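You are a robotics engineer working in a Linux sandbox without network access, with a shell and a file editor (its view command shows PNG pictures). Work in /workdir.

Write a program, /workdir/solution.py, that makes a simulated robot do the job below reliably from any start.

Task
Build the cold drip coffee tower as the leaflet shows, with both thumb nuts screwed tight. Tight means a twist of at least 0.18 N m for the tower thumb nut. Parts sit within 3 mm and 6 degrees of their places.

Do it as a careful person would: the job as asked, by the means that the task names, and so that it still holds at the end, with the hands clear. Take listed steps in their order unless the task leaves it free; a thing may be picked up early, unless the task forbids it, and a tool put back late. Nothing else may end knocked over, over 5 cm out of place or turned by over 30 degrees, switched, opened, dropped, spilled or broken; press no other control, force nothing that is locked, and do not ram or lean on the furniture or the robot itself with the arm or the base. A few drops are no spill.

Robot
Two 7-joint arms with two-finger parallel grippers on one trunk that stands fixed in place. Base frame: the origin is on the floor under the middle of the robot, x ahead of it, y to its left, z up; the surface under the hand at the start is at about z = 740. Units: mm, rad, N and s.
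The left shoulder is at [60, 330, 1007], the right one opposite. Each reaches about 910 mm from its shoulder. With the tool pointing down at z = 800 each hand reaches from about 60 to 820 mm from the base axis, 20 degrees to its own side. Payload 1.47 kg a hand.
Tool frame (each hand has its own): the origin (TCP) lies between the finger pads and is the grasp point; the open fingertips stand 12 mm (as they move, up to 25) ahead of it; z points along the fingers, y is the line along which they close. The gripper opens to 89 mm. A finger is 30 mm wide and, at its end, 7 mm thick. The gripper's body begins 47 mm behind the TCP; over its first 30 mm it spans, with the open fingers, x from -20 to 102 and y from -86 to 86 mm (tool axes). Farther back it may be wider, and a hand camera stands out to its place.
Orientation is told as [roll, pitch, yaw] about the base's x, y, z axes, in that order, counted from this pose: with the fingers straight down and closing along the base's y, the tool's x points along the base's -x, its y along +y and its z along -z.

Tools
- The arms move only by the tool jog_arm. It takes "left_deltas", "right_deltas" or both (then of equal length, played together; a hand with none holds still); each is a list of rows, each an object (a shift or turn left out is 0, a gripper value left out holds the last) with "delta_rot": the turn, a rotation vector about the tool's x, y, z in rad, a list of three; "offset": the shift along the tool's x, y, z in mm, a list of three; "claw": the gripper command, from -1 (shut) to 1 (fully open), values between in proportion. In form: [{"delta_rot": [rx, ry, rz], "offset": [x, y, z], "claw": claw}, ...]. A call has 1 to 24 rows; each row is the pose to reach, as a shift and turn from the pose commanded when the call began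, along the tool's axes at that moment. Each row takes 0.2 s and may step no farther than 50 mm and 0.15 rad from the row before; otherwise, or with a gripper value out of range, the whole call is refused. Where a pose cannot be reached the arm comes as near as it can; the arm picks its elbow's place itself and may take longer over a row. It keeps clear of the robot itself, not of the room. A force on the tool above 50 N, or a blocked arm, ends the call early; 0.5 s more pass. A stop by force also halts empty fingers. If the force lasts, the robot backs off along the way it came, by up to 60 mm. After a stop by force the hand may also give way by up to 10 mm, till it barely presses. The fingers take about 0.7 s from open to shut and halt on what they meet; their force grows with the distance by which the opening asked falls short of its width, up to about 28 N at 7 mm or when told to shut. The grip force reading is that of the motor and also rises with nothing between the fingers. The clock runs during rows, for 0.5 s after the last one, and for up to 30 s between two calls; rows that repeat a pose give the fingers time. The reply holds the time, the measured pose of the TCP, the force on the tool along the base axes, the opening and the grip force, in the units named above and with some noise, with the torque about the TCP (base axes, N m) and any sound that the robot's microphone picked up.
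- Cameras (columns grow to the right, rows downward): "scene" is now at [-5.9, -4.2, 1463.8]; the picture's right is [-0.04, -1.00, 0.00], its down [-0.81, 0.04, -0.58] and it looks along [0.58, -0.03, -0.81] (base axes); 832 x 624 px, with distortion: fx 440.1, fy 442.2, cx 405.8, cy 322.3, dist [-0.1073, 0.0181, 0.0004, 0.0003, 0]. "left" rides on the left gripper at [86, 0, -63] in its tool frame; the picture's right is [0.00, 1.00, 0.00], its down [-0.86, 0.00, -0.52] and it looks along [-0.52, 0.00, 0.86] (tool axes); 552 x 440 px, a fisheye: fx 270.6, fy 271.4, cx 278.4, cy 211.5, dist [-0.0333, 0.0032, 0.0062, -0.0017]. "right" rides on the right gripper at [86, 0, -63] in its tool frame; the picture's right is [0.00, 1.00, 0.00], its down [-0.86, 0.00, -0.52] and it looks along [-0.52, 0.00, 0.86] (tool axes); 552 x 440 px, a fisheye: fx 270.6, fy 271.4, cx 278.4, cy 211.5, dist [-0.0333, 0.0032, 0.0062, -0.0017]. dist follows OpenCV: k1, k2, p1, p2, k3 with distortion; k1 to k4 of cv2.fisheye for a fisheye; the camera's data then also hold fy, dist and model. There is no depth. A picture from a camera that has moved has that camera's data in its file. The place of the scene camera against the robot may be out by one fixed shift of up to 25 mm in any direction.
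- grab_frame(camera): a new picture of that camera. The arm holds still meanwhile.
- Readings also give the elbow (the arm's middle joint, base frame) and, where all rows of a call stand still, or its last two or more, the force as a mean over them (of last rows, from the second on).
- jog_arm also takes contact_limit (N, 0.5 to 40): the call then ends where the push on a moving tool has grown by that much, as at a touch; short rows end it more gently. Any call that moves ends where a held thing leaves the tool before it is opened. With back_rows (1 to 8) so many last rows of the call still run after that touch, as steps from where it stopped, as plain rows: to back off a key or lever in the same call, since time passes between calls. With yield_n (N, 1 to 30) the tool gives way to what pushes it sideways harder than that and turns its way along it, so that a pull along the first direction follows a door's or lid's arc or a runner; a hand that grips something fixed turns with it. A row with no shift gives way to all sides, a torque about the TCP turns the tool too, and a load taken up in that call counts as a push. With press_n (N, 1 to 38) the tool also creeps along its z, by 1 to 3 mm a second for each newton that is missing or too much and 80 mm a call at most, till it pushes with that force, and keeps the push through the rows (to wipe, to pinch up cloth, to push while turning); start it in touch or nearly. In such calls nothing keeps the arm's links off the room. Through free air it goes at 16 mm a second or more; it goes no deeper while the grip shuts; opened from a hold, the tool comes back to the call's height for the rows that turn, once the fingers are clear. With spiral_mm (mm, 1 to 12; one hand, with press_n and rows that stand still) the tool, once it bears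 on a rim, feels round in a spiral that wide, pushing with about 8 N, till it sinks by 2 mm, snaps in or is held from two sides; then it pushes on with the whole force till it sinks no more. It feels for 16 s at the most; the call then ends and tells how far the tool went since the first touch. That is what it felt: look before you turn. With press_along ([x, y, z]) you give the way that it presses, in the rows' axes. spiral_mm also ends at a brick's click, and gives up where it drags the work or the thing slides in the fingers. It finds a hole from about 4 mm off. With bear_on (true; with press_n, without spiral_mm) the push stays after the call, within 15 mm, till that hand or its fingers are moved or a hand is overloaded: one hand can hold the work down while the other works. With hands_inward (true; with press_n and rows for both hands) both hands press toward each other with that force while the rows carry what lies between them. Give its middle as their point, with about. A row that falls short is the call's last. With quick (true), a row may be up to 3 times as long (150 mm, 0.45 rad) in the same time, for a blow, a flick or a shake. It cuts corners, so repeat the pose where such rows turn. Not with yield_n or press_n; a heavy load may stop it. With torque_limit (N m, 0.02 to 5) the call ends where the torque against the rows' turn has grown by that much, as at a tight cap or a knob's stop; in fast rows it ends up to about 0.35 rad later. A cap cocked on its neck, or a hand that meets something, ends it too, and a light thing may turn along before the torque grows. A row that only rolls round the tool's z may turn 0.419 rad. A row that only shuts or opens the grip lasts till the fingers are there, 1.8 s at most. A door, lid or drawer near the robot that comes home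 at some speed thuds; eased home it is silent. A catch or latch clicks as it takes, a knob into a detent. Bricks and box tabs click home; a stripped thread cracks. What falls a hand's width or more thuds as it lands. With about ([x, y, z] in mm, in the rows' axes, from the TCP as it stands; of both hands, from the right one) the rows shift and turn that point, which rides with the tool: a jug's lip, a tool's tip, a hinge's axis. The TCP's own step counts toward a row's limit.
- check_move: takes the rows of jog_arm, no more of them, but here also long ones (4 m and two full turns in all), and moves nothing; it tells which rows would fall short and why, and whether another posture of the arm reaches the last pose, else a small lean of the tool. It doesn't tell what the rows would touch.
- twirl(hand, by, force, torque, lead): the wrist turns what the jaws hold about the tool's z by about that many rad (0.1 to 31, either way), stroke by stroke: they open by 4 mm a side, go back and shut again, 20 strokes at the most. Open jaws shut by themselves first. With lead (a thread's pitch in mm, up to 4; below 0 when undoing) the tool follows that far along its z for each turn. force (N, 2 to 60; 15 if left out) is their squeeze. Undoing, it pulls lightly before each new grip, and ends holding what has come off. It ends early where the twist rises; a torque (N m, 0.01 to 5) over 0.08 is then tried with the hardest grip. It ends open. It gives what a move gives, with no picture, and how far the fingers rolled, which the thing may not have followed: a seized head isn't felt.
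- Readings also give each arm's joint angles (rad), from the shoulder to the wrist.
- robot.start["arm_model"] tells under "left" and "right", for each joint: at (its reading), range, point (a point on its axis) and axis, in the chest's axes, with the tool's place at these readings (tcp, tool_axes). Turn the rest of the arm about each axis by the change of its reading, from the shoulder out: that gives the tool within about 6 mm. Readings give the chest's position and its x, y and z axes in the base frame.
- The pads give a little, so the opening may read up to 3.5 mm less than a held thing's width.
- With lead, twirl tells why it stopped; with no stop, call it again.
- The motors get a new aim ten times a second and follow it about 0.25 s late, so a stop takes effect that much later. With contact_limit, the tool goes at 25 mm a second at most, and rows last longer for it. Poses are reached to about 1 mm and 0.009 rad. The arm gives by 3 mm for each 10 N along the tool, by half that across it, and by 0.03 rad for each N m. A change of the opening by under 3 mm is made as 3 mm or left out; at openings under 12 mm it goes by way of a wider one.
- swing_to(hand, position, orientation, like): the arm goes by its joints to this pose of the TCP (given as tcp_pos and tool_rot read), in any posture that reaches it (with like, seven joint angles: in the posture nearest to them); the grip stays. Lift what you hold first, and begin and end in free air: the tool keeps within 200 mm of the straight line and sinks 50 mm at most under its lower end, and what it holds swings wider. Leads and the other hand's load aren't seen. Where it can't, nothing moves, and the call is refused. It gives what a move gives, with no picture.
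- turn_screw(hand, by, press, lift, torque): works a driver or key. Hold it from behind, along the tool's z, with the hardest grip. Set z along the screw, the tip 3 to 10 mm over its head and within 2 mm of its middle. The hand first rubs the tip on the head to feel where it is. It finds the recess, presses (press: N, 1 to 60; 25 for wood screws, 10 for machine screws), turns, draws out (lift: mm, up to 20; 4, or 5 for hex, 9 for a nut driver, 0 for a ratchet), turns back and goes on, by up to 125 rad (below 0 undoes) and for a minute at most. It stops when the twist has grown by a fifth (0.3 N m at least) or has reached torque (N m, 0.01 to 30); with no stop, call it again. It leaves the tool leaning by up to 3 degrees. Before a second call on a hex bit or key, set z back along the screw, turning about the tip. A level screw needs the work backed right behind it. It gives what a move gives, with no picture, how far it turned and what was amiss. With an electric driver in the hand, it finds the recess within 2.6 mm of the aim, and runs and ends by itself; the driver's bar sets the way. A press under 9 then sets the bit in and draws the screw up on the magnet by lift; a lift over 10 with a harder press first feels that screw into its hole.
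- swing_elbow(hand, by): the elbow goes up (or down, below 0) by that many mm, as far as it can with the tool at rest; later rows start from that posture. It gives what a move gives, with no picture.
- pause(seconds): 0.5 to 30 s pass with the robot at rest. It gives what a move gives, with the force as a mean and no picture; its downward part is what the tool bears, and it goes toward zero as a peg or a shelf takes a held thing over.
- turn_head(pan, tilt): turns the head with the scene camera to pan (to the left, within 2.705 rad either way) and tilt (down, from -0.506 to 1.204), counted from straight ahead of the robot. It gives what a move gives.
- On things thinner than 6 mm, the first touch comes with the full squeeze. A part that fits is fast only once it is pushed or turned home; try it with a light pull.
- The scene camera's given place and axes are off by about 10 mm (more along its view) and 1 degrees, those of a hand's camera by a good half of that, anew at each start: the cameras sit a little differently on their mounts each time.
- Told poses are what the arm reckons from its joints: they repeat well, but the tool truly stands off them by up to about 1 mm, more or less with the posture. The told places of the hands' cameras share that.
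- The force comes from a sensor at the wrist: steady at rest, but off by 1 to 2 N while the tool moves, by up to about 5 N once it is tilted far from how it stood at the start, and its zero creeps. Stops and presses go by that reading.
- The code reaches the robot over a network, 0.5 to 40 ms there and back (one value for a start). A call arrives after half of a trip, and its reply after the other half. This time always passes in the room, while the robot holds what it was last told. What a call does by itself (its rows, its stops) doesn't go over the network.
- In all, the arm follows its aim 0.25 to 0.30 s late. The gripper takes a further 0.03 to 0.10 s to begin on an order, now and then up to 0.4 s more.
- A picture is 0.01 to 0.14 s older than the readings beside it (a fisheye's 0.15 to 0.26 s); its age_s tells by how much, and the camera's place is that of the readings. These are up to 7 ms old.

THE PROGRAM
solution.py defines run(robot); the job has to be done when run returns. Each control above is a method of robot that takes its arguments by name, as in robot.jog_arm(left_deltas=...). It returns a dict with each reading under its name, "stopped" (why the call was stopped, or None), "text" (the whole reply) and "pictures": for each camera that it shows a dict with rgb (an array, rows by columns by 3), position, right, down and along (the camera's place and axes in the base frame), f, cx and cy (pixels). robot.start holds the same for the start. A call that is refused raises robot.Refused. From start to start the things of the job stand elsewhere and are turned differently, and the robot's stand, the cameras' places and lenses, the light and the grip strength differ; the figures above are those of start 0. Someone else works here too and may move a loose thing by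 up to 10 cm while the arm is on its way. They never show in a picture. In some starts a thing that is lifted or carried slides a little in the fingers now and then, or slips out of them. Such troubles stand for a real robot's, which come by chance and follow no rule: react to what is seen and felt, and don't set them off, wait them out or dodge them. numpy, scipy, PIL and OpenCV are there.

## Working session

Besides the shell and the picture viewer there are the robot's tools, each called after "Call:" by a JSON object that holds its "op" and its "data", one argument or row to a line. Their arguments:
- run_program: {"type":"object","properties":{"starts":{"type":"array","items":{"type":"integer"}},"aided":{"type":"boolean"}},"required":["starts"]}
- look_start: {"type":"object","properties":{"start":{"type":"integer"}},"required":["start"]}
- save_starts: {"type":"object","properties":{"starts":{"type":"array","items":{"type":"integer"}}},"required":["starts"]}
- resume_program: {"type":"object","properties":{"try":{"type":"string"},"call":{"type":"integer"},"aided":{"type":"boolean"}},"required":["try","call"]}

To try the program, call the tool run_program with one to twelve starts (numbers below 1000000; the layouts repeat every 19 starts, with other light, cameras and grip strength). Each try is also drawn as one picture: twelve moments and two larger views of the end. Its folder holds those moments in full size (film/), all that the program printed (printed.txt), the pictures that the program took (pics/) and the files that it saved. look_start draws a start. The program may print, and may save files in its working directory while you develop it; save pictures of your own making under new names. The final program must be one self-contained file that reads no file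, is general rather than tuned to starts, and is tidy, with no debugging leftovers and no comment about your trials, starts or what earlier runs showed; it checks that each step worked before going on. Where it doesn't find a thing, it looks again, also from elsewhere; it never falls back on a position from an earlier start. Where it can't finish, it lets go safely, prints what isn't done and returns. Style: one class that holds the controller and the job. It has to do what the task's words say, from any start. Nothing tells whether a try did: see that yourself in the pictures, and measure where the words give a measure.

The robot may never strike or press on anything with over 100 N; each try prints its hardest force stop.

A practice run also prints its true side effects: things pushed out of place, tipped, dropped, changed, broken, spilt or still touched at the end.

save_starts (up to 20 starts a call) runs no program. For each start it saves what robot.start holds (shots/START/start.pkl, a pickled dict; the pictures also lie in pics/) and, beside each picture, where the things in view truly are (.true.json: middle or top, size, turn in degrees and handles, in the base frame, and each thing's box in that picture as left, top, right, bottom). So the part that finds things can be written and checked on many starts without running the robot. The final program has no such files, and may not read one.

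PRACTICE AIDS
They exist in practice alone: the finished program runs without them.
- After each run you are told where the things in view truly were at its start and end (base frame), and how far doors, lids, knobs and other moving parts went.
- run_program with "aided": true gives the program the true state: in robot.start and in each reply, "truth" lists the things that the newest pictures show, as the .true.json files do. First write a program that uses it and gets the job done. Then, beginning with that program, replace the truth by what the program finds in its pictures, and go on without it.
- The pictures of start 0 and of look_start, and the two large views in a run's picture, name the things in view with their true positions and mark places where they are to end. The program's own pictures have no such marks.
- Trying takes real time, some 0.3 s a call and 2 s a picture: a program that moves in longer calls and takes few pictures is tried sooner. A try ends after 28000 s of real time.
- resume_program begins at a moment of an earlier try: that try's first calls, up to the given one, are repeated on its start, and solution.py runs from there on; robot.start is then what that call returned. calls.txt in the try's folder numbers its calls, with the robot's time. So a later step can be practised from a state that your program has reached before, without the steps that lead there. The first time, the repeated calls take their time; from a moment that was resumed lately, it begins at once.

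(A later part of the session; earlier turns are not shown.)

```bash
cd /workdir && ls && wc -l src/*
```

```text
__pycache__
build.sh
cam0.py
crop.py
dev.py
dr.py
dry.py
dump.py
e1.py
e2.py
e3.py
e4.py
e5.py
ed.py
end023.txt
exp.py
geom_chamfer.txt
good_018.py
good_023.py
kin.py
lib0.py
mon.sh
mont.py
ov.py
ov2.py
pics
pk.py
qs.py
runs
sc.py
shots
solution.py
src
src_bak6
src_bak7
st.py
start0
t1.py
t10.py
t11.py
t12.py
t13.py
t14.py
t15.py
t16.py
t17.py
t18.py
t2.py
t20.py
t21.py
t22.py
t23.py
t24.py
t25.py
t26.py
t27.py
t28.py
t29.py
t3.py
t30.py
t31.py
t32.py
t33.py
t34.py
t35.py
t36.py
t37.py
t38.py
t39.py
t4.py
t5.py
t6.py
t7.py
t8.py
t9.py
vis0.py
[ctx5] done: carried occluder, least_turn settle, loosen(), stray_guesses/fillings (t23.py test), uint8 colours
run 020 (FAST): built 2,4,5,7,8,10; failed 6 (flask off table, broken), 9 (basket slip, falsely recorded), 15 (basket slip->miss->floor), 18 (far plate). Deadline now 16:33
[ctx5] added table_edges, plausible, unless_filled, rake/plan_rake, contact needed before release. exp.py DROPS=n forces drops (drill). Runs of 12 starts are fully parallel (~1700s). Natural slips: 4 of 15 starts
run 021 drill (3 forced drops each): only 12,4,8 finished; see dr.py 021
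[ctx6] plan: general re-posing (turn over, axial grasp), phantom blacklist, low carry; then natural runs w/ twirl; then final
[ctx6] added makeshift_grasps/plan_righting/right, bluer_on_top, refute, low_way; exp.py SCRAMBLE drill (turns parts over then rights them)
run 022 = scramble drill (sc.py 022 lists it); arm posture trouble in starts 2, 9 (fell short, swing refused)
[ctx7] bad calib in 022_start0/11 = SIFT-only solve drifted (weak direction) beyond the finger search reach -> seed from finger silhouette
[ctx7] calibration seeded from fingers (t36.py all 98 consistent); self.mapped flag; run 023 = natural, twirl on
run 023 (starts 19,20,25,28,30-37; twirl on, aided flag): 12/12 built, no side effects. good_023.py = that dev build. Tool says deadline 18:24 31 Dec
   130 src/00_head.py
   156 src/10_geom.py
   170 src/20_camera.py
    63 src/30_fit.py
   309 src/35_find.py
   237 src/40_arm.py
   269 src/50_plan.py
   171 src/55_track.py
   320 src/60_job.py
     5 src/99_tail.py
  1830 total
```

```bash
cd /workdir && cat src/00_head.py src/55_track.py
```

```text
"""Builds the cold drip coffee tower in the order of its leaflet.

The hand cameras are calibrated on a survey of the table. Every part is then found by its colour
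and outline, gripped in a way that suits both its spot and its seat, measured in the hand, and
lowered into the seat under a force limit. Units: mm, rad, N.
"""
import heapq
import itertools

import cv2
import numpy as np
from scipy import ndimage
from scipy.optimize import least_squares
from scipy.spatial.transform import Rotation

Record = type("Record", (), {"__init__": lambda self, **fields: vars(self).update(fields)})
UP = np.array([0.0, 0.0, 1.0])
SIDE = {"left": 1, "right": -1}
TOOL_DOWN = np.diag([-1.0, 1.0, -1.0])
CAMERA_PLACE = np.array([86.1, 0.0, -62.7])
CAMERA_AXES = Rotation.from_matrix([[0, 1, 0], [-0.8553, 0, -0.5182], [-0.5182, 0, 0.8553]]).as_matrix()
AREA = np.array([[200.0, -760.0], [960.0, 700.0]])
VOXEL, LAYERS = 4.0, 26
CLUTTER_LOW, CLUTTER_STEP = np.array([460.0, -840.0, 20.0]), 10.0
ROD_X, ROD_TOP, SLAB = 66.0, 204.0, 22.0


def cylinder(radius, z0, z1, x=0.0):
    """A solid as centre, half sizes and a flag for being round."""
    return [x, 0.0, (z0 + z1) / 2, radius, radius, (z1 - z0) / 2, 1.0]


def box(x0, x1, y0, y1, z0, z1):
    return [(x0 + x1) / 2, (y0 + y1) / 2, (z0 + z1) / 2, abs(x1 - x0) / 2, abs(y1 - y0) / 2, abs(z1 - z0) / 2, 0.0]


def shape(colour, count, solids, holes=(), rests=(), band=None, plug=0.0):
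    """A kind of thing, with its origin under its middle.

    holes: rims as (x, z, radius). rests: tilts in degrees, besides upright, at which it can lie.
    band: radius and heights of the wall that the fingers take. plug: how deep it enters its seat.
    """
    solids = np.array(solids)
    return Record(colour=colour, count=count, solids=solids, holes=holes, rests=rests, band=band, plug=plug,
                  height=(solids[:, 2] + solids[:, 5]).max(), radius=np.hypot(solids[:, 3], solids[:, 4] * (1 - solids[:, 6])).max())


SHAPES = {
    "base": shape("slate", 1, [box(-95, 95, -50, 50, 0, SLAB)] + [cylinder(3.9, SLAB, ROD_TOP, x) for x in (-ROD_X, ROD_X)],
                  [(0, SLAB, 28)]),
    "plate": shape("red", 2, [box(-85, 85, -26, 26, 0, 10)], [(-ROD_X, 10, 4.7), (0, 10, 15.5), (ROD_X, 10, 4.7)], band=(26, 0, 10)),
    "block": shape("table", 1, [box(-100, 100, -30, 30, 0, 22)], [(-65, 22, 6), (0, 22, 10.5)]),
    "rack": shape("table", 1, [box(-115, 115, -30, 30, 0, 12)] + [cylinder(4, 12, 32, x) for x in (-90, -30, 30, 90)]),
    "flask": shape("blue", 1, [cylinder(10, 0, 12), cylinder(27, 12, 62)], [(0, 62, 25)], (35, 72, 90, 180), (27, 12, 62), 12),
    "funnel": shape("white", 1, [cylinder(24, 0, 6), cylinder(27, 6, 15)], [], (180,), (27, 6, 15), 6),
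    "spreader": shape("black", 1, [cylinder(19, 0, 6), cylinder(24, 6, 16)], [], (180,), (24, 6, 16), 6),
    "basket": shape("steel", 1, [cylinder(21, 0, 27), cylinder(24, 27, 37)], [(0, 37, 20)], (83, 180), (24, 27, 37), 27),
    "beaker": shape("glass", 1, [cylinder(27, 0, 55)], [(0, 55, 25)], (90,), (27, 0, 55), 6),
    "nozzle": shape("brass", 1, [cylinder(3.3, 0, 9), cylinder(14.5, 9, 18), cylinder(19, 18, 33)], [(0, 33, 11)],
                    (40, 64, 90, 180), (19, 18, 33), 9),
    "nut": shape("brass", 2, [cylinder(12.8, 0, 14)], [(0, 14, 4.6)], (90,), (13, 0, 14)),
    "cup": shape("amber", 1, [cylinder(14.5, 0, 8), cylinder(24, 8, 42)], [(0, 42, 22)], (40, 90, 180), (24, 8, 42), 8),
    "lid": shape("red", 1, [cylinder(24, 0, 6), cylinder(27, 6, 12.5), cylinder(8, 12.5, 27)], [], (143, 180), (8, 12.5, 27), 6),
    "post": shape("red", 4, [cylinder(9.8, 0, 75)], [(0, 0, 4.6), (0, 75, 4.6)], (90,), (10, 0, 75)),
}
# These look the same from both ends. The nut takes its thread from one end only, which is felt on the rod.
REVERSIBLE = ("plate", "post", "nut")
# Tilts in degrees at which a fallen part is let go, so that it comes to stand, or else to lie on its side.
LEANS = {"nut": (40, 104), "funnel": (68, 77, 85), "spreader": (68, 77, 85), "lid": (40, 68, 77),
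         "basket": (30, 83), "beaker": (25, 90)}

# Colours as (log red/green, log green/blue, log green) less those of the table top.
# Each entry is a stretch from one such colour to another, and the spread around it.
COLOURS = {
    "table": [((-0.02, -0.10, 0.12), (0.07, 0.17, -0.55), (0.018, 0.035, 0.10))],
    "red": [((0.13, -0.21, -0.45), (0.45, -0.03, -1.00), (0.05, 0.06, 0.20)),
            ((0.30, 0.15, -0.80), (0.54, 0.17, -1.55), (0.07, 0.08, 0.22))],
    "brass": [((0.02, 0.58, 0.05), (0.30, 1.30, -0.90), (0.07, 0.17, 0.28))],
    "amber": [((0.09, 0.11, -0.13), (0.27, 0.46, -0.46), (0.025, 0.06, 0.08)),
              ((0.02, -0.12, 0.03), (0.09, 0.10, -0.13), (0.015, 0.04, 0.07))],
    "blue": [((-0.24, -0.35, -0.05), (-0.48, -0.58, -0.50), (0.06, 0.08, 0.16))],
    "glass": [((-0.08, -0.11, 0.02), (-0.19, -0.20, -0.10), (0.017, 0.04, 0.08))],
    "white": [((-0.11, -0.21, 0.17), (-0.125, -0.26, 0.34), (0.015, 0.03, 0.07))],
    "steel": [((-0.13, -0.27, 0.10), (-0.12, -0.23, -0.60), (0.02, 0.04, 0.10))],
    "slate": [((-0.17, -0.32, -0.40), (-0.16, -0.28, -0.70), (0.017, 0.035, 0.10))],
    "black": [((-0.15, -0.30, -0.80), (-0.14, -0.28, -1.25), (0.022, 0.04, 0.12))],
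}
# From log red, green and blue to brightness and two hues, weighted so that shading counts less than colour.
CONTRAST = np.float32([[40, 270, 135], [40, -270, 135], [40, 0, -270]])
COLOUR_INDEX = {name: i for i, name in enumerate(COLOURS)}


# The steps of the leaflet after the base: part, height of its foot above the table, and places along the base.
STEPS = (("beaker", 16, (0,)), ("funnel", 65, (0,)), ("post", 22, (-ROD_X, ROD_X)), ("plate", 97, (0,)),
         ("cup", 99, (0,)), ("basket", 114, (0,)), ("spreader", 145, (0,)), ("post", 107, (-ROD_X, ROD_X)),
         ("plate", 182, (0,)), ("nut", 192, (-ROD_X, ROD_X)), ("nozzle", 174, (0,)), ("flask", 195, (0,)), ("lid", 251, (0,)))
ON_RODS = ("post", "plate", "nut")
THREAD_PITCH, THREAD_LENGTH, NUT_TORQUE = 1.25, 7.0, 0.25

# Poses of the tool are x, y, z, yaw, tilt and roll. These are the left hand's, with z above the table.
PARK = (300, 400, 360, np.pi, 0, 0)
SURVEY = [(x, y, 320, np.pi + yaw, tilt, 0) for x, y, yaw, tilt in (
    (360, 470, 0, -0.25), (590, 470, 0, -0.45), (480, 300, 1.5, 0), (620, 150, 0, -0.45),
    (470, 200, -1.5, -0.1), (450, 300, -2.7, -0.1), (450, 250, -1.2, -0.5), (360, 120, 0, -0.25))]
FULLY_OPEN, LONGEST_STRETCH, STEEPEST = 89.0, 640.0, 1.2
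HOVER, GAP, RELEASE, TOUCH = 70.0, 22.0, 10.0, 4.5
NUT_REACH, TRAIL, SEATED = 662.0, 124.0, 0.35
SURVEY_SHIFTS = ((0, 0, 0, 0, 0, 0), (-40, 60, -50, 0.5, 0.2, 0), (20, -50, -70, -0.5, -0.1, 0))
PECKS = [(r * np.cos(a), r * np.sin(a)) for r, n in ((1.1, 6), (2.2, 11)) for a in np.arange(n) * 2 * np.pi / n]


class Trouble(Exception):
    """A step did not work out as planned."""


class ColdDripTower:
    """The controller and the job."""

    def __init__(self, robot):
        self.robot = robot
        self.reading = robot.start
        self.arms = {hand: self.arm_model(robot.start["arm_model"][hand], robot.start["chest position"]) for hand in SIDE}
        self.mount = {hand: np.zeros(6) for hand in SIDE}
        self.table = 740.0
        self.top = self.clutter = self.load = None
        self.features = np.zeros((0, 3))
        self.things, self.tower, self.doubted, self.refuted = [], [], [], []
        self.stencils, self.skins = {}, {}
        self.tight, self.mapped = 0, False

    # ------------------------------------------------------------------ keeping track

    def sweep(self, hand, shift):
        """Pictures of the table from those survey poses that a hand gets to."""
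        views = []
        for pose in SURVEY:
            for extra in (0, 45):
                end = self.raised(self.sided(hand, np.add(pose, shift)), extra)
                path = self.route(hand, self.pose(hand), end, self.width(hand), self.obstacles(hand))
                if path:
                    self.go(hand, path)
                    views.append(self.look(hand))
                    break
        self.park(hand)
        return views

    def survey(self, seat=None, first=0):
        """Looks over the table, from new places each time, until it is known where every part is."""
        views = []
        for shift in np.roll(SURVEY_SHIFTS, -first, 0):
            for hand in SIDE:
                new = self.sweep(hand, shift)
                if not self.mount[hand].any():
                    self.calibrate(hand, new)
                views += new
            if not self.mapped:
                self.clutter = None
            if self.tower:
                self.find_tower(views)
            for thing in self.loose():
                if self.measure(thing, views, 2.0, (3, 2)) < 0.85 * thing.score - 0.05:
                    self.things.remove(thing)
            known = list(self.things)
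            self.find(views)
            if seat and sum(thing.kind == seat.kind for thing in known) < SHAPES[seat.kind].count:
                seat = self.unless_filled(seat, views, [thing for thing in self.loose(seat.kind) if thing not in known])
            self.tower = self.tower or self.known("base")
            error = np.median([self.lowest(thing) - self.table for thing in self.loose() + self.tower[:1]] or [0])
            self.table += error * (abs(error) > 4 and not self.mapped)
            for thing in self.loose() + self.tower[:1]:
                self.settle(thing)
            complete = self.tower and not any(self.missing(kind) for kind, _, _ in STEPS)
            if complete:
                break
        if not self.tower:
            raise Trouble("the base was not found")
        if not self.mapped:
            self.map_clutter(views)
            self.mapped = bool(complete)

    def unless_filled(self, seat, views, finds):
        """Gives a seat back, unless its lost part is more likely in it than where the finds have it; then that is recorded."""
        seat = self.seat(seat.kind, seat.foot, seat.along)
        scores = [thing.score * (np.linalg.norm(thing.p - seat.p) > 12) for thing in finds] + [0] * self.missing(seat.kind)
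        if self.sits(seat, views) < max(min(scores), SEATED):
            return seat
        if not self.missing(seat.kind):
            self.things.remove(finds[np.argmin(scores)])
        self.record(seat)
        return None

    def settle(self, thing):
        """Rids a measured pose of small errors, by laying the thing flat on what bears it."""
        middle, axis = self.middle(thing), thing.R[:, 2]
        if abs(axis[2]) < 0.05 and thing.kind != "nozzle":
            axis = axis * [1, 1, 0]
        elif np.hypot(*axis[:2]) < (0.03 if self.parting(thing, self.others(thing)) < 3 else 0.14):
            axis = axis * UP
        thing.R = self.least_turn(thing.R[:, 2], axis) @ thing.R
        thing.p += middle - self.middle(thing)
        floor = self.floor(self.middle(thing)[None], thing)[0] if thing.solids[0, 6] else self.table
        if abs(self.lowest(thing) - floor) < 4:
            thing.p[2] += floor - self.lowest(thing)

    def fit_tower(self, views, shift):
        """Fits the tower as a whole to the views, keeping its heights. Gives its edges' support."""
        others, heights = self.loose(), [thing.p[2] for thing in self.tower]
        self.fit(self.tower, views, [1e-4, 1e-4, 0.01 * shift, shift, shift, 0.3], (6, 4, 3, 2), others)
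        for thing, height in zip(self.tower, heights):
            thing.p[2] = height
        return self.support(self.tower, views, others)[0]

    def find_tower(self, views):
        """Follows the tower to where the views show it."""
        base = self.tower[0]
        if self.fit_tower(self.best_views(base, views, 7), 3.0) > 0.36:
            return
        guesses = self.flat_guesses("base", views) + [self.thing("base", base.p, base.R)]
        self.things.remove(base)
        best = max(guesses, key=lambda guess: self.measure(guess, views, 4.0, (4, 3, 2)))
        self.things.append(base)
        turn = (self.yaw(best) - self.yaw(base) + np.pi / 2) % np.pi - np.pi / 2
        for thing, moved in zip(self.tower, self.shifted(self.tower, best.p, self.yaw(base) + turn)):
            thing.p, thing.R = moved.p, moved.R
        self.fit_tower(self.best_views(base, views, 7), 3.0)

    def confirm(self, part, view):
        """Measures a part from close by, also searching a little way around where it should be."""
        shifts, moved = np.mgrid[-12:13, -12:13, :1].reshape(3, -1).T, self.copy(part)
        moved.p += shifts[self.edge_scores(part, shifts, [view]).argmax()]
        score, moved.score = self.measure(part, [view], 4.0, (8, 5, 3, 2)), self.measure(moved, [view], 2.0, (4, 3, 2))
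        if moved.score > max(score + 0.1, 0.35):
            part.p, part.R = moved.p, moved.R
        elif score < 0.27:
            self.refute(part)
            raise Trouble(f"the {part.kind} is no longer where it was")
        self.settle(part)

    def check_around(self, part, view):
        """Makes sure that the things near a part, as far as the view shows them, have not been moved."""
        for thing in self.loose():
            if np.linalg.norm(thing.p - part.p) < 260 and thing not in self.doubted:
                others, trial = self.others(thing), self.copy(thing)
                self.fit([trial], [view], [1e-4, 1e-4, 0.01, 1.5, 1.5, 0.5], (4, 3, 2), others)
                score, count = self.support([trial], [view], others)
                if score < 0.25 and count > 0.5 * len(self.outline(thing, view.eye, 4.0)[0]):
                    self.doubted.append(thing)
                    raise Trouble(f"the {thing.kind} is no longer where it was")

    def gauge(self, view):
        """Measures how the load sits in the fingers, where it may have slid or turned."""
        pose = self.pose(self.load.hand)
        tool, part, others, view.carried = self.axes(pose), self.load.thing, self.tower, []
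        shifts = np.mgrid[-14:15, :1, -14:15].reshape(3, -1).T @ tool.T
        slid = []
        for angle in np.linspace(-0.4, 0.4, 17):
            turn, grip = self.turn(tool[:, 1] * angle), pose[:3] + 15 * tool[:, 2]
            trial = self.thing(part.kind, turn @ (part.p - grip) + grip, turn @ part.R)
            scores = self.edge_scores(trial, shifts, [view])
            trial.p, trial.score = trial.p + shifts[scores.argmax()], scores.max()
            slid.append(trial)
        kept, slid = self.copy(part), max(slid, key=lambda trial: trial.score)
        self.fit([kept], [view], [0.004, 0.004, 0.004, 1.0, 0.5, 0.7], (4, 3, 2, 1.5), others, tool)
        self.fit([slid], [view], [0.004, 0.04, 0.004, 1.0, 0.5, 1.0], (4, 3, 2, 1.5), others, tool)
        kept.score, slid.score = self.support([kept], [view], others)[0], self.support([slid], [view], others)[0]
        change = np.linalg.norm(self.middle(slid) - self.middle(kept)) + 40 * np.linalg.norm(slid.R[:, 2] - kept.R[:, 2])
        best = slid if slid.score - kept.score > (0.1 if kept.score < 0.3 else 0.08 + 0.02 * change) else kept
        if best.score < 0.25:
            raise Trouble(f"the {part.kind} does not sit in the fingers as it should")
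        part.p, part.R, view.carried = best.p, best.R, [best]
        self.hold(part)

    def hold(self, part):
        """Notes how the load sits in the tool, from where it is known to be."""
        pose = self.pose(self.load.hand)
        self.load.p, self.load.R = (part.p - pose[:3]) @ self.axes(pose), self.axes(pose).T @ part.R

    def sight(self, seat, views):
        """Measures where a seat is, on the tower as a whole and then on the thing that takes the part."""
        if self.fit_tower(views, 3.0) < 0.25:
            raise Trouble("the tower is no longer where it was")
        holder, height = seat.holder, seat.holder.p[2]
        self.fit([holder], views, [1e-4, 1e-4, 1e-4 if holder.solids[0, 6] else 0.01, 0.8, 0.8, 0.3], (3, 2, 1.5), self.others(holder))
        holder.p[2] = height
        seat.p[:2], seat.R = (holder.p + seat.along * holder.R[:, 0])[:2], self.tower[0].R

    def sits(self, seat, views):
        """How well the views support a part at its final place in a seat."""
        home = np.r_[seat.p[:2], self.table + seat.foot]
        part = self.thing(seat.kind, home, seat.R)
        views = self.best_views(part, views, 7)
        self.fit([part], views, [0.02, 0.02, 0.01, 1.5, 1.5, 1.5], (5, 3, 2), self.tower)
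        return self.support([part], views, self.tower)[0] * (np.linalg.norm(part.p - home) < 3.0 and part.R[2, 2] > np.cos(0.1))

    def record(self, seat):
        """Enters the part of a seat as built in."""
        seat = self.seat(seat.kind, seat.foot, seat.along)
        part = self.thing(seat.kind, np.r_[seat.p[:2], self.table + seat.foot], seat.R)
        self.things.append(part)
        self.tower.append(part)
```

```bash
cd /workdir && cat src/60_job.py src/99_tail.py
```

```text
    # ------------------------------------------------------------------ handling parts

    def pick(self, plan):
        hand, part = plan.hand, plan.part
        self.go(hand, self.way(hand, self.raised(plan.pick, HOVER)))
        self.set_fingers(hand, plan.opening)
        part.p, part.R = plan.stance.p, plan.stance.R
        view = self.look(hand)
        self.confirm(part, view)
        self.check_around(part, view)
        pose = self.holding(hand, plan.grasp, part, [plan.spin])[0]
        self.go(hand, [self.raised(pose, HOVER - 5)])
        if self.go(hand, [pose], 4.0, touch=6.0):
            raise Trouble(f"the fingers met something on the way to the {part.kind}")
        self.set_fingers(hand, 0)
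        short = (pose - self.pose(hand))[:3] @ self.axes(pose) * [1, 0, 1]
        self.load = Record(hand=hand, thing=part, R=plan.grasp.R, p=plan.grasp.p + short, width=plan.grasp.width)
        if not self.holds():
            raise Trouble(f"the fingers missed the {part.kind}")
        self.lift(hand, HOVER, 14.0)

    def over(self, seat, foot):
        """The pose of the tool that holds its load in line over a seat, with the foot at that height."""
        hand, part = self.load.hand, self.load.thing
        twist = 0 if part.solids[0, 6] else (self.yaw(seat) - self.yaw(part) + np.pi / 2) % np.pi - np.pi / 2
        R = self.turn(UP * twist) @ self.least_turn(part.R[:, 2], seat.R[:, 2]) @ self.axes(self.pose(hand))
        return self.pose_of(hand, np.r_[seat.p[:2], foot] - R @ self.load.p, R)

    def sink(self, foot, step):
        """Lowers the load until its foot is at that height or it meets something. Tells whether it met something."""
        depth = self.load.thing.p[2] - foot
        count = int(np.ceil(depth / step / 22))
        return any(self.lift(self.load.hand, -depth / count, step, TOUCH * (1 + (step > 2))) for _ in range(count))

    def side_looks(self, hand):
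        """Pictures from either side of where the hand is, as far as it has room, to see past its load."""
        here, views = self.pose(hand), []
        bodies = self.obstacles(hand)
        for side in (-1, 1):
            there = here + np.r_[side * 45 * self.axes(here)[:2, 1], 0, 0, 0, 0]
            if (self.room(self.between([here, there], 15, 1), self.width(hand), bodies, self.load).min() > 8
                    and np.isfinite(self.strain(hand, there[None], bodies)[0])):
                self.go(hand, [there], 30.0)
                views.append(self.look(hand))
                if self.load.thing.solids[0, 6]:
                    break
        self.go(hand, [here], 30.0)
        return views

    def aim_at(self, seat):
        """Brings the load just over a seat, looking and correcting until little is left to correct."""
        hand = self.load.hand
        views = self.side_looks(hand) if seat.kind in ON_RODS else []
        for _ in range(4):
            views.append(self.look(hand))
            self.gauge(views[-1])
            self.sight(seat, views)
            here, pose = self.pose(hand), self.over(seat, seat.entry + 7)
            bodies = self.obstacles(hand)
            if self.room(self.raised(pose, np.linspace(0, seat.p[2] - seat.entry - 7, 8)), self.width(hand), bodies).min() < -2:
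                raise Trouble(f"the {seat.kind} has slid too far to be set in")
            if self.go(hand, [np.r_[pose[:2], max(here[2], pose[2]), pose[3:]], pose], 5.0, touch=8.0):
                raise Trouble(f"the {seat.kind} met something over its seat")
            if np.linalg.norm((pose - here)[:3]) < 2:
                return

    def work_in(self, seat):
        """Lowers the load into its seat, feeling around for the way on where it catches. Tells whether it got home."""
        hand, part, home = self.load.hand, self.load.thing, seat.p[2]
        deepest, misses = np.inf, 0
        while misses < len(PECKS):
            if home + 14 < part.p[2] < seat.entry - 14 and not misses:
                self.sink(home + 7, 4.0)
            elif not self.sink(max(home - 6, part.p[2] - 21), 1.0) and part.p[2] < home - 4:
                if part.kind == "nut":
                    self.flip(part)
                    self.hold(part)
                    part.sided = True
                    raise Trouble("the nut does not take the thread this way up")
                raise Trouble(f"nothing bears the {part.kind} in its seat")
            inside = part.p[2] < seat.entry - 3
            if inside and part.p[2] < home + (3.0 if misses > 1 else 1.8):
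                return True
            if part.p[2] < deepest - 1.5:
                deepest, misses, aim = part.p[2], 0, self.raised(self.pose(hand), 3.0)
            else:
                twist = 0 if part.solids[0, 6] else 0.012 * (0, 1, -1)[misses % 3]
                self.go(hand, [np.r_[self.pose(hand)[:2], aim[2:]], aim + np.r_[PECKS[misses], 0, twist, 0, 0] * (0.5 if inside else 1)], 5.0)
                misses += 1
        return False

    def insert(self, plan, seat):
        """Takes the load to its seat in the tower and lowers it all the way in."""
        hand, part = plan.hand, plan.part
        path = self.low_way(hand, self.raised(plan.place, plan.rise))
        if len(path) > 1 and np.allclose(path[-2][:2], path[-1][:2]):
            path.pop()
        self.go(hand, path, 30.0)
        for _ in range(2):
            self.aim_at(seat)
            if self.work_in(seat):
                return
            self.lift(hand, seat.entry + GAP - part.p[2], 5.0)
        raise Trouble(f"the {part.kind} does not go into its seat")

    def let_go(self):
        load, self.load = self.load, None
        self.set_fingers(load.hand, load.width + RELEASE)

    def draw_back(self, hand, rise):
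        """Raises the open hand off a part. Gives a picture taken on the way."""
        self.lift(hand, min(rise, 35.0), 8.0)
        view = self.look(hand)
        if rise > 35:
            self.lift(hand, rise - 35)
        return view

    def tighten(self, plan):
        """Runs the nut down its thread, with the tool set upright on it, until the twist has twice risen to the torque."""
        hand, tight = plan.hand, 0
        start = np.r_[self.middle(plan.part)[:2], plan.place[2], self.pose(hand)[3], 0, 0]
        self.go(hand, [start], 5.0)
        for _ in range(10):
            left = self.pose(hand)[2] - start[2] + THREAD_LENGTH
            by, lead = (min(2 * np.pi * left / THREAD_PITCH, 31.0), THREAD_PITCH) if left > 1.5 else (20.0, 0)
            self.note(self.robot.twirl(hand=hand, by=by, force=15, torque=NUT_TORQUE, lead=lead))
            tight = tight + 1 if "torque asked for" in (self.reading["stopped"] or "") else 0
            if tight == 2:
                return True
        return False

    def set_down(self, spots):
        """Sets the load on the table at the first of these spots that it can be taken to."""
        hand, part = self.load.hand, self.load.thing
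        width, bodies = self.width(hand), self.obstacles(hand)
        for spot in spots:
            places = self.holding(hand, self.load, spot, self.spins(spot))
            cost = self.rate(hand, self.raised(places, 1.0), HOVER, [(width, bodies), (min(width + RELEASE, FULLY_OPEN), bodies + [spot])])
            above = self.raised(places[(cost + 0.1 * np.abs(places[:, 3] - self.pose(hand)[3])).argmin()], HOVER)
            path = np.isfinite(cost.min()) and self.route(hand, self.pose(hand), above, width, bodies, self.load)
            if path:
                self.go(hand, path, 30.0)
                self.gauge(self.look(hand))
                self.go(hand, [self.over(spot, spot.p[2] + HOVER - 5)])
                if self.sink(spot.p[2] + 7, 4.0) or not self.sink(spot.p[2] - 6, 1.0):
                    self.lift(hand, HOVER)
                    continue
                self.let_go()
                view = self.draw_back(hand, HOVER)
                if abs(spot.R[2, 2]) > 0.99:
                    part.p[2], part.R = spot.p[2], spot.R
                    self.confirm(part, view)
                self.park(hand)
                return
        raise Trouble(f"there is no place to set the {part.kind} down")

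    def relocate(self, part, seat=None, keep_off=()):
        """Moves a part to a free spot; with a seat, to one from which it can be taken there. Tells whether it did."""
        for rider in self.riders(part) if part.kind == "plate" else ():
            if not self.relocate(rider, keep_off=keep_off):
                return False
        grasps = list(self.usable(self.grasps(part.kind), part))
        for spot in self.free_spots(part, keep_off):
            plan = self.plan([part], spot, grasps)
            if plan and (seat is None or self.plan_from(spot, part, seat)):
                self.pick(plan)
                self.set_down([spot])
                return True
        return False

    def right(self, part):
        """Turns a fallen part toward standing and looks where it has come to rest. Tells whether it did."""
        found = part.solids[0, 6] and self.tilt(part) > 10 and self.plan_righting(part)
        if found:
            self.pick(found[0])
            self.set_down(found[1:])
            self.things.remove(part)
            self.survey()
            for thing in self.loose(part.kind):
                if part.sided and (not thing.sided or abs(thing.R[2, 2]) < 0.5) and np.linalg.norm(thing.p - part.p) < 90:
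                    thing.sided = True
                    if thing.R[:, 2] @ part.R[:, 2] < 0:
                        self.flip(thing)
        return bool(found)

    def rake(self, plate):
        """Draws a plate that lies too far off to be gripped nearer, with the shut fingers behind it. Tells whether it did."""
        plan = self.plan_rake(plate)
        if plan:
            self.go(plan.hand, self.way(plan.hand, self.raised(plan.start, HOVER)))
            self.set_fingers(plan.hand, 0)
            self.confirm(plate, self.look(plan.hand))
            self.go(plan.hand, [self.raised(plan.start, HOVER - 5)])
            if not self.go(plan.hand, [plan.start], 4.0, touch=6.0):
                self.go(plan.hand, [plan.end], 4.0, touch=10.0)
            self.lift(plan.hand, HOVER, 10.0)
            self.things.remove(plate)
            self.park(plan.hand)
            self.survey()
        return bool(plan)

    def make_way(self, seat):
        """Moves one thing so that a part for the seat can be taken there: what stands on it, itself or a neighbour."""
        parts = self.loose(seat.kind)
        for part in parts:
            if part.kind == "plate" and self.riders(part) and self.relocate(self.riders(part)[0]):
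                return
        if any(self.relocate(part, seat) for part in filter(self.ready, parts)) or any(map(self.rake if seat.kind == "plate" else self.right, parts)):
            return
        nearby = [(self.distance(self.middle(thing)[None], parts, 200.0)[0], i, thing) for i, thing in enumerate(self.loose())
                  if SHAPES[thing.kind].band and thing not in parts]
        if not any(self.relocate(thing) for gap, _, thing in sorted(nearby)[:3] if gap < 110):
            for part in parts:
                self.refute(part)
            raise Trouble(f"no {seat.kind} can be taken to its seat")

    def drag_base(self):
        """Pulls the base toward the robot by one of its rods, after clearing its way."""
        for pull in self.pulls()[:12]:
            plan = self.plan_pull(pull)
            if plan and all(self.relocate(thing, keep_off=pull.swept) for thing in pull.blockers):
                break
        else:
            raise Trouble("the base can't be brought within reach")
        hand, base = plan.hand, self.tower[0]
        self.go(hand, self.way(hand, self.raised(plan.pose, plan.rise)))
        self.set_fingers(hand, 38)
        rod = self.seat("post", SLAB, pull.along)
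        before = rod.p.copy()
        self.sight(rod, [self.look(hand)])
        pose = plan.pose + np.r_[rod.p - before, 0, 0, 0]
        if self.go(hand, [self.raised(pose, plan.rise), pose], 5.0, touch=6.0):
            raise Trouble("the fingers met something on the way down the rod")
        self.set_fingers(hand, 0)
        self.go(hand, [pose + np.r_[pull.shift, 0, 0, 0]], 5.0, touch=25.0)
        self.set_fingers(hand, 38)
        end = pull.swept[-1]
        for thing, moved in zip(self.tower, self.shifted(self.tower, end.p, self.yaw(end))):
            thing.p, thing.R = moved.p, moved.R
        self.lift(hand, plan.rise, 12.0)
        self.park(hand)
        self.survey()

    # ------------------------------------------------------------------ the job

    def install(self, kind, foot, along):
        """Carries out one step of the leaflet."""
        for _ in range(4):
            if not self.in_reach(self.tower[0]) and not any(thing.kind in ON_RODS for thing in self.tower):
                self.drag_base()
        seat = self.seat(kind, foot, along)
        if not self.loose(kind):
            raise Trouble(f"no {kind} was found")
        for _ in range(8):
            plan = self.plan(list(filter(self.ready, self.loose(kind))), seat)
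            if plan:
                break
            self.make_way(seat)
        else:
            raise Trouble(f"no {kind} can be taken to its seat")
        self.pick(plan)
        self.insert(plan, seat)
        self.let_go()
        self.things.remove(plan.part)
        if kind == "nut":
            self.tight += self.tighten(plan)
        if self.sits(seat, [self.draw_back(plan.hand, plan.rise + THREAD_LENGTH)]) < SEATED:
            raise Trouble(f"the {kind} does not sit as it should")
        self.record(seat)
        self.park(plan.hand)

    def clear_hands(self):
        """Sets down what is held and parks both hands."""
        if self.load is not None:
            hand, part = self.load.hand, self.load.thing
            if self.holds():
                if self.distance(np.r_[part.p[:2], self.table][None], self.tower[:1])[0] < 40:
                    self.lift(hand, max(self.table + ROD_TOP + GAP - self.lowest(part), 5.0), 10.0)
                spots = list(self.free_spots(part))
                self.set_down(itertools.chain(spots, self.leaning(part, spots, self.tilt(part))))
            else:
                self.let_go()
                self.things.remove(part)
        for hand in SIDE:
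            if self.route(hand, self.pose(hand), self.sided(hand, PARK), self.width(hand), self.obstacles(hand)) is None:
                self.lift(hand, max(self.table + 300 - self.pose(hand)[2], 20.0), 10.0)
            self.park(hand)

    def unfold(self):
        """Takes both arms from where they start to where they park."""
        for hand in SIDE:
            self.lift(hand, self.table + PARK[2] - self.pose(hand)[2])
        for hand in SIDE:
            self.swing(hand, self.sided(hand, PARK))

    def build(self):
        """Works through the leaflet. After each setback it frees its hands and looks over the table again."""
        steps = [(kind, foot, along) for kind, foot, places in STEPS for along in places]
        setbacks, sure = np.zeros(len(steps) + 1, int), bool(self.tower)
        while len(self.tower) <= len(steps) and setbacks.max() < 6:
            step = max(len(self.tower) - 1, 0)
            try:
                if sure:
                    self.install(*steps[step])
                else:
                    self.clear_hands()
                    self.survey(self.tower and self.seat(*steps[step]), max(setbacks[step] - 1, 0))
                    sure = True
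            except (Trouble, self.robot.Refused) as trouble:
                print(f"Setback: {trouble}")
                setbacks[step] += 1
                sure = False
        try:
            self.clear_hands()
        except (Trouble, self.robot.Refused) as trouble:
            print(f"The hands could not be parked: {trouble}")
        left = [f"{kind} not built in" for kind, _, _ in steps[max(len(self.tower) - 1, 0):]]
        left += ["nut not tight"] * (sum(thing.kind == "nut" for thing in self.tower) - self.tight)
        print("Not done: " + ", ".join(left) if left else "The tower is built and both nuts are tight.")


def run(robot):
    tower = ColdDripTower(robot)
    tower.unfold()
    tower.build()
```

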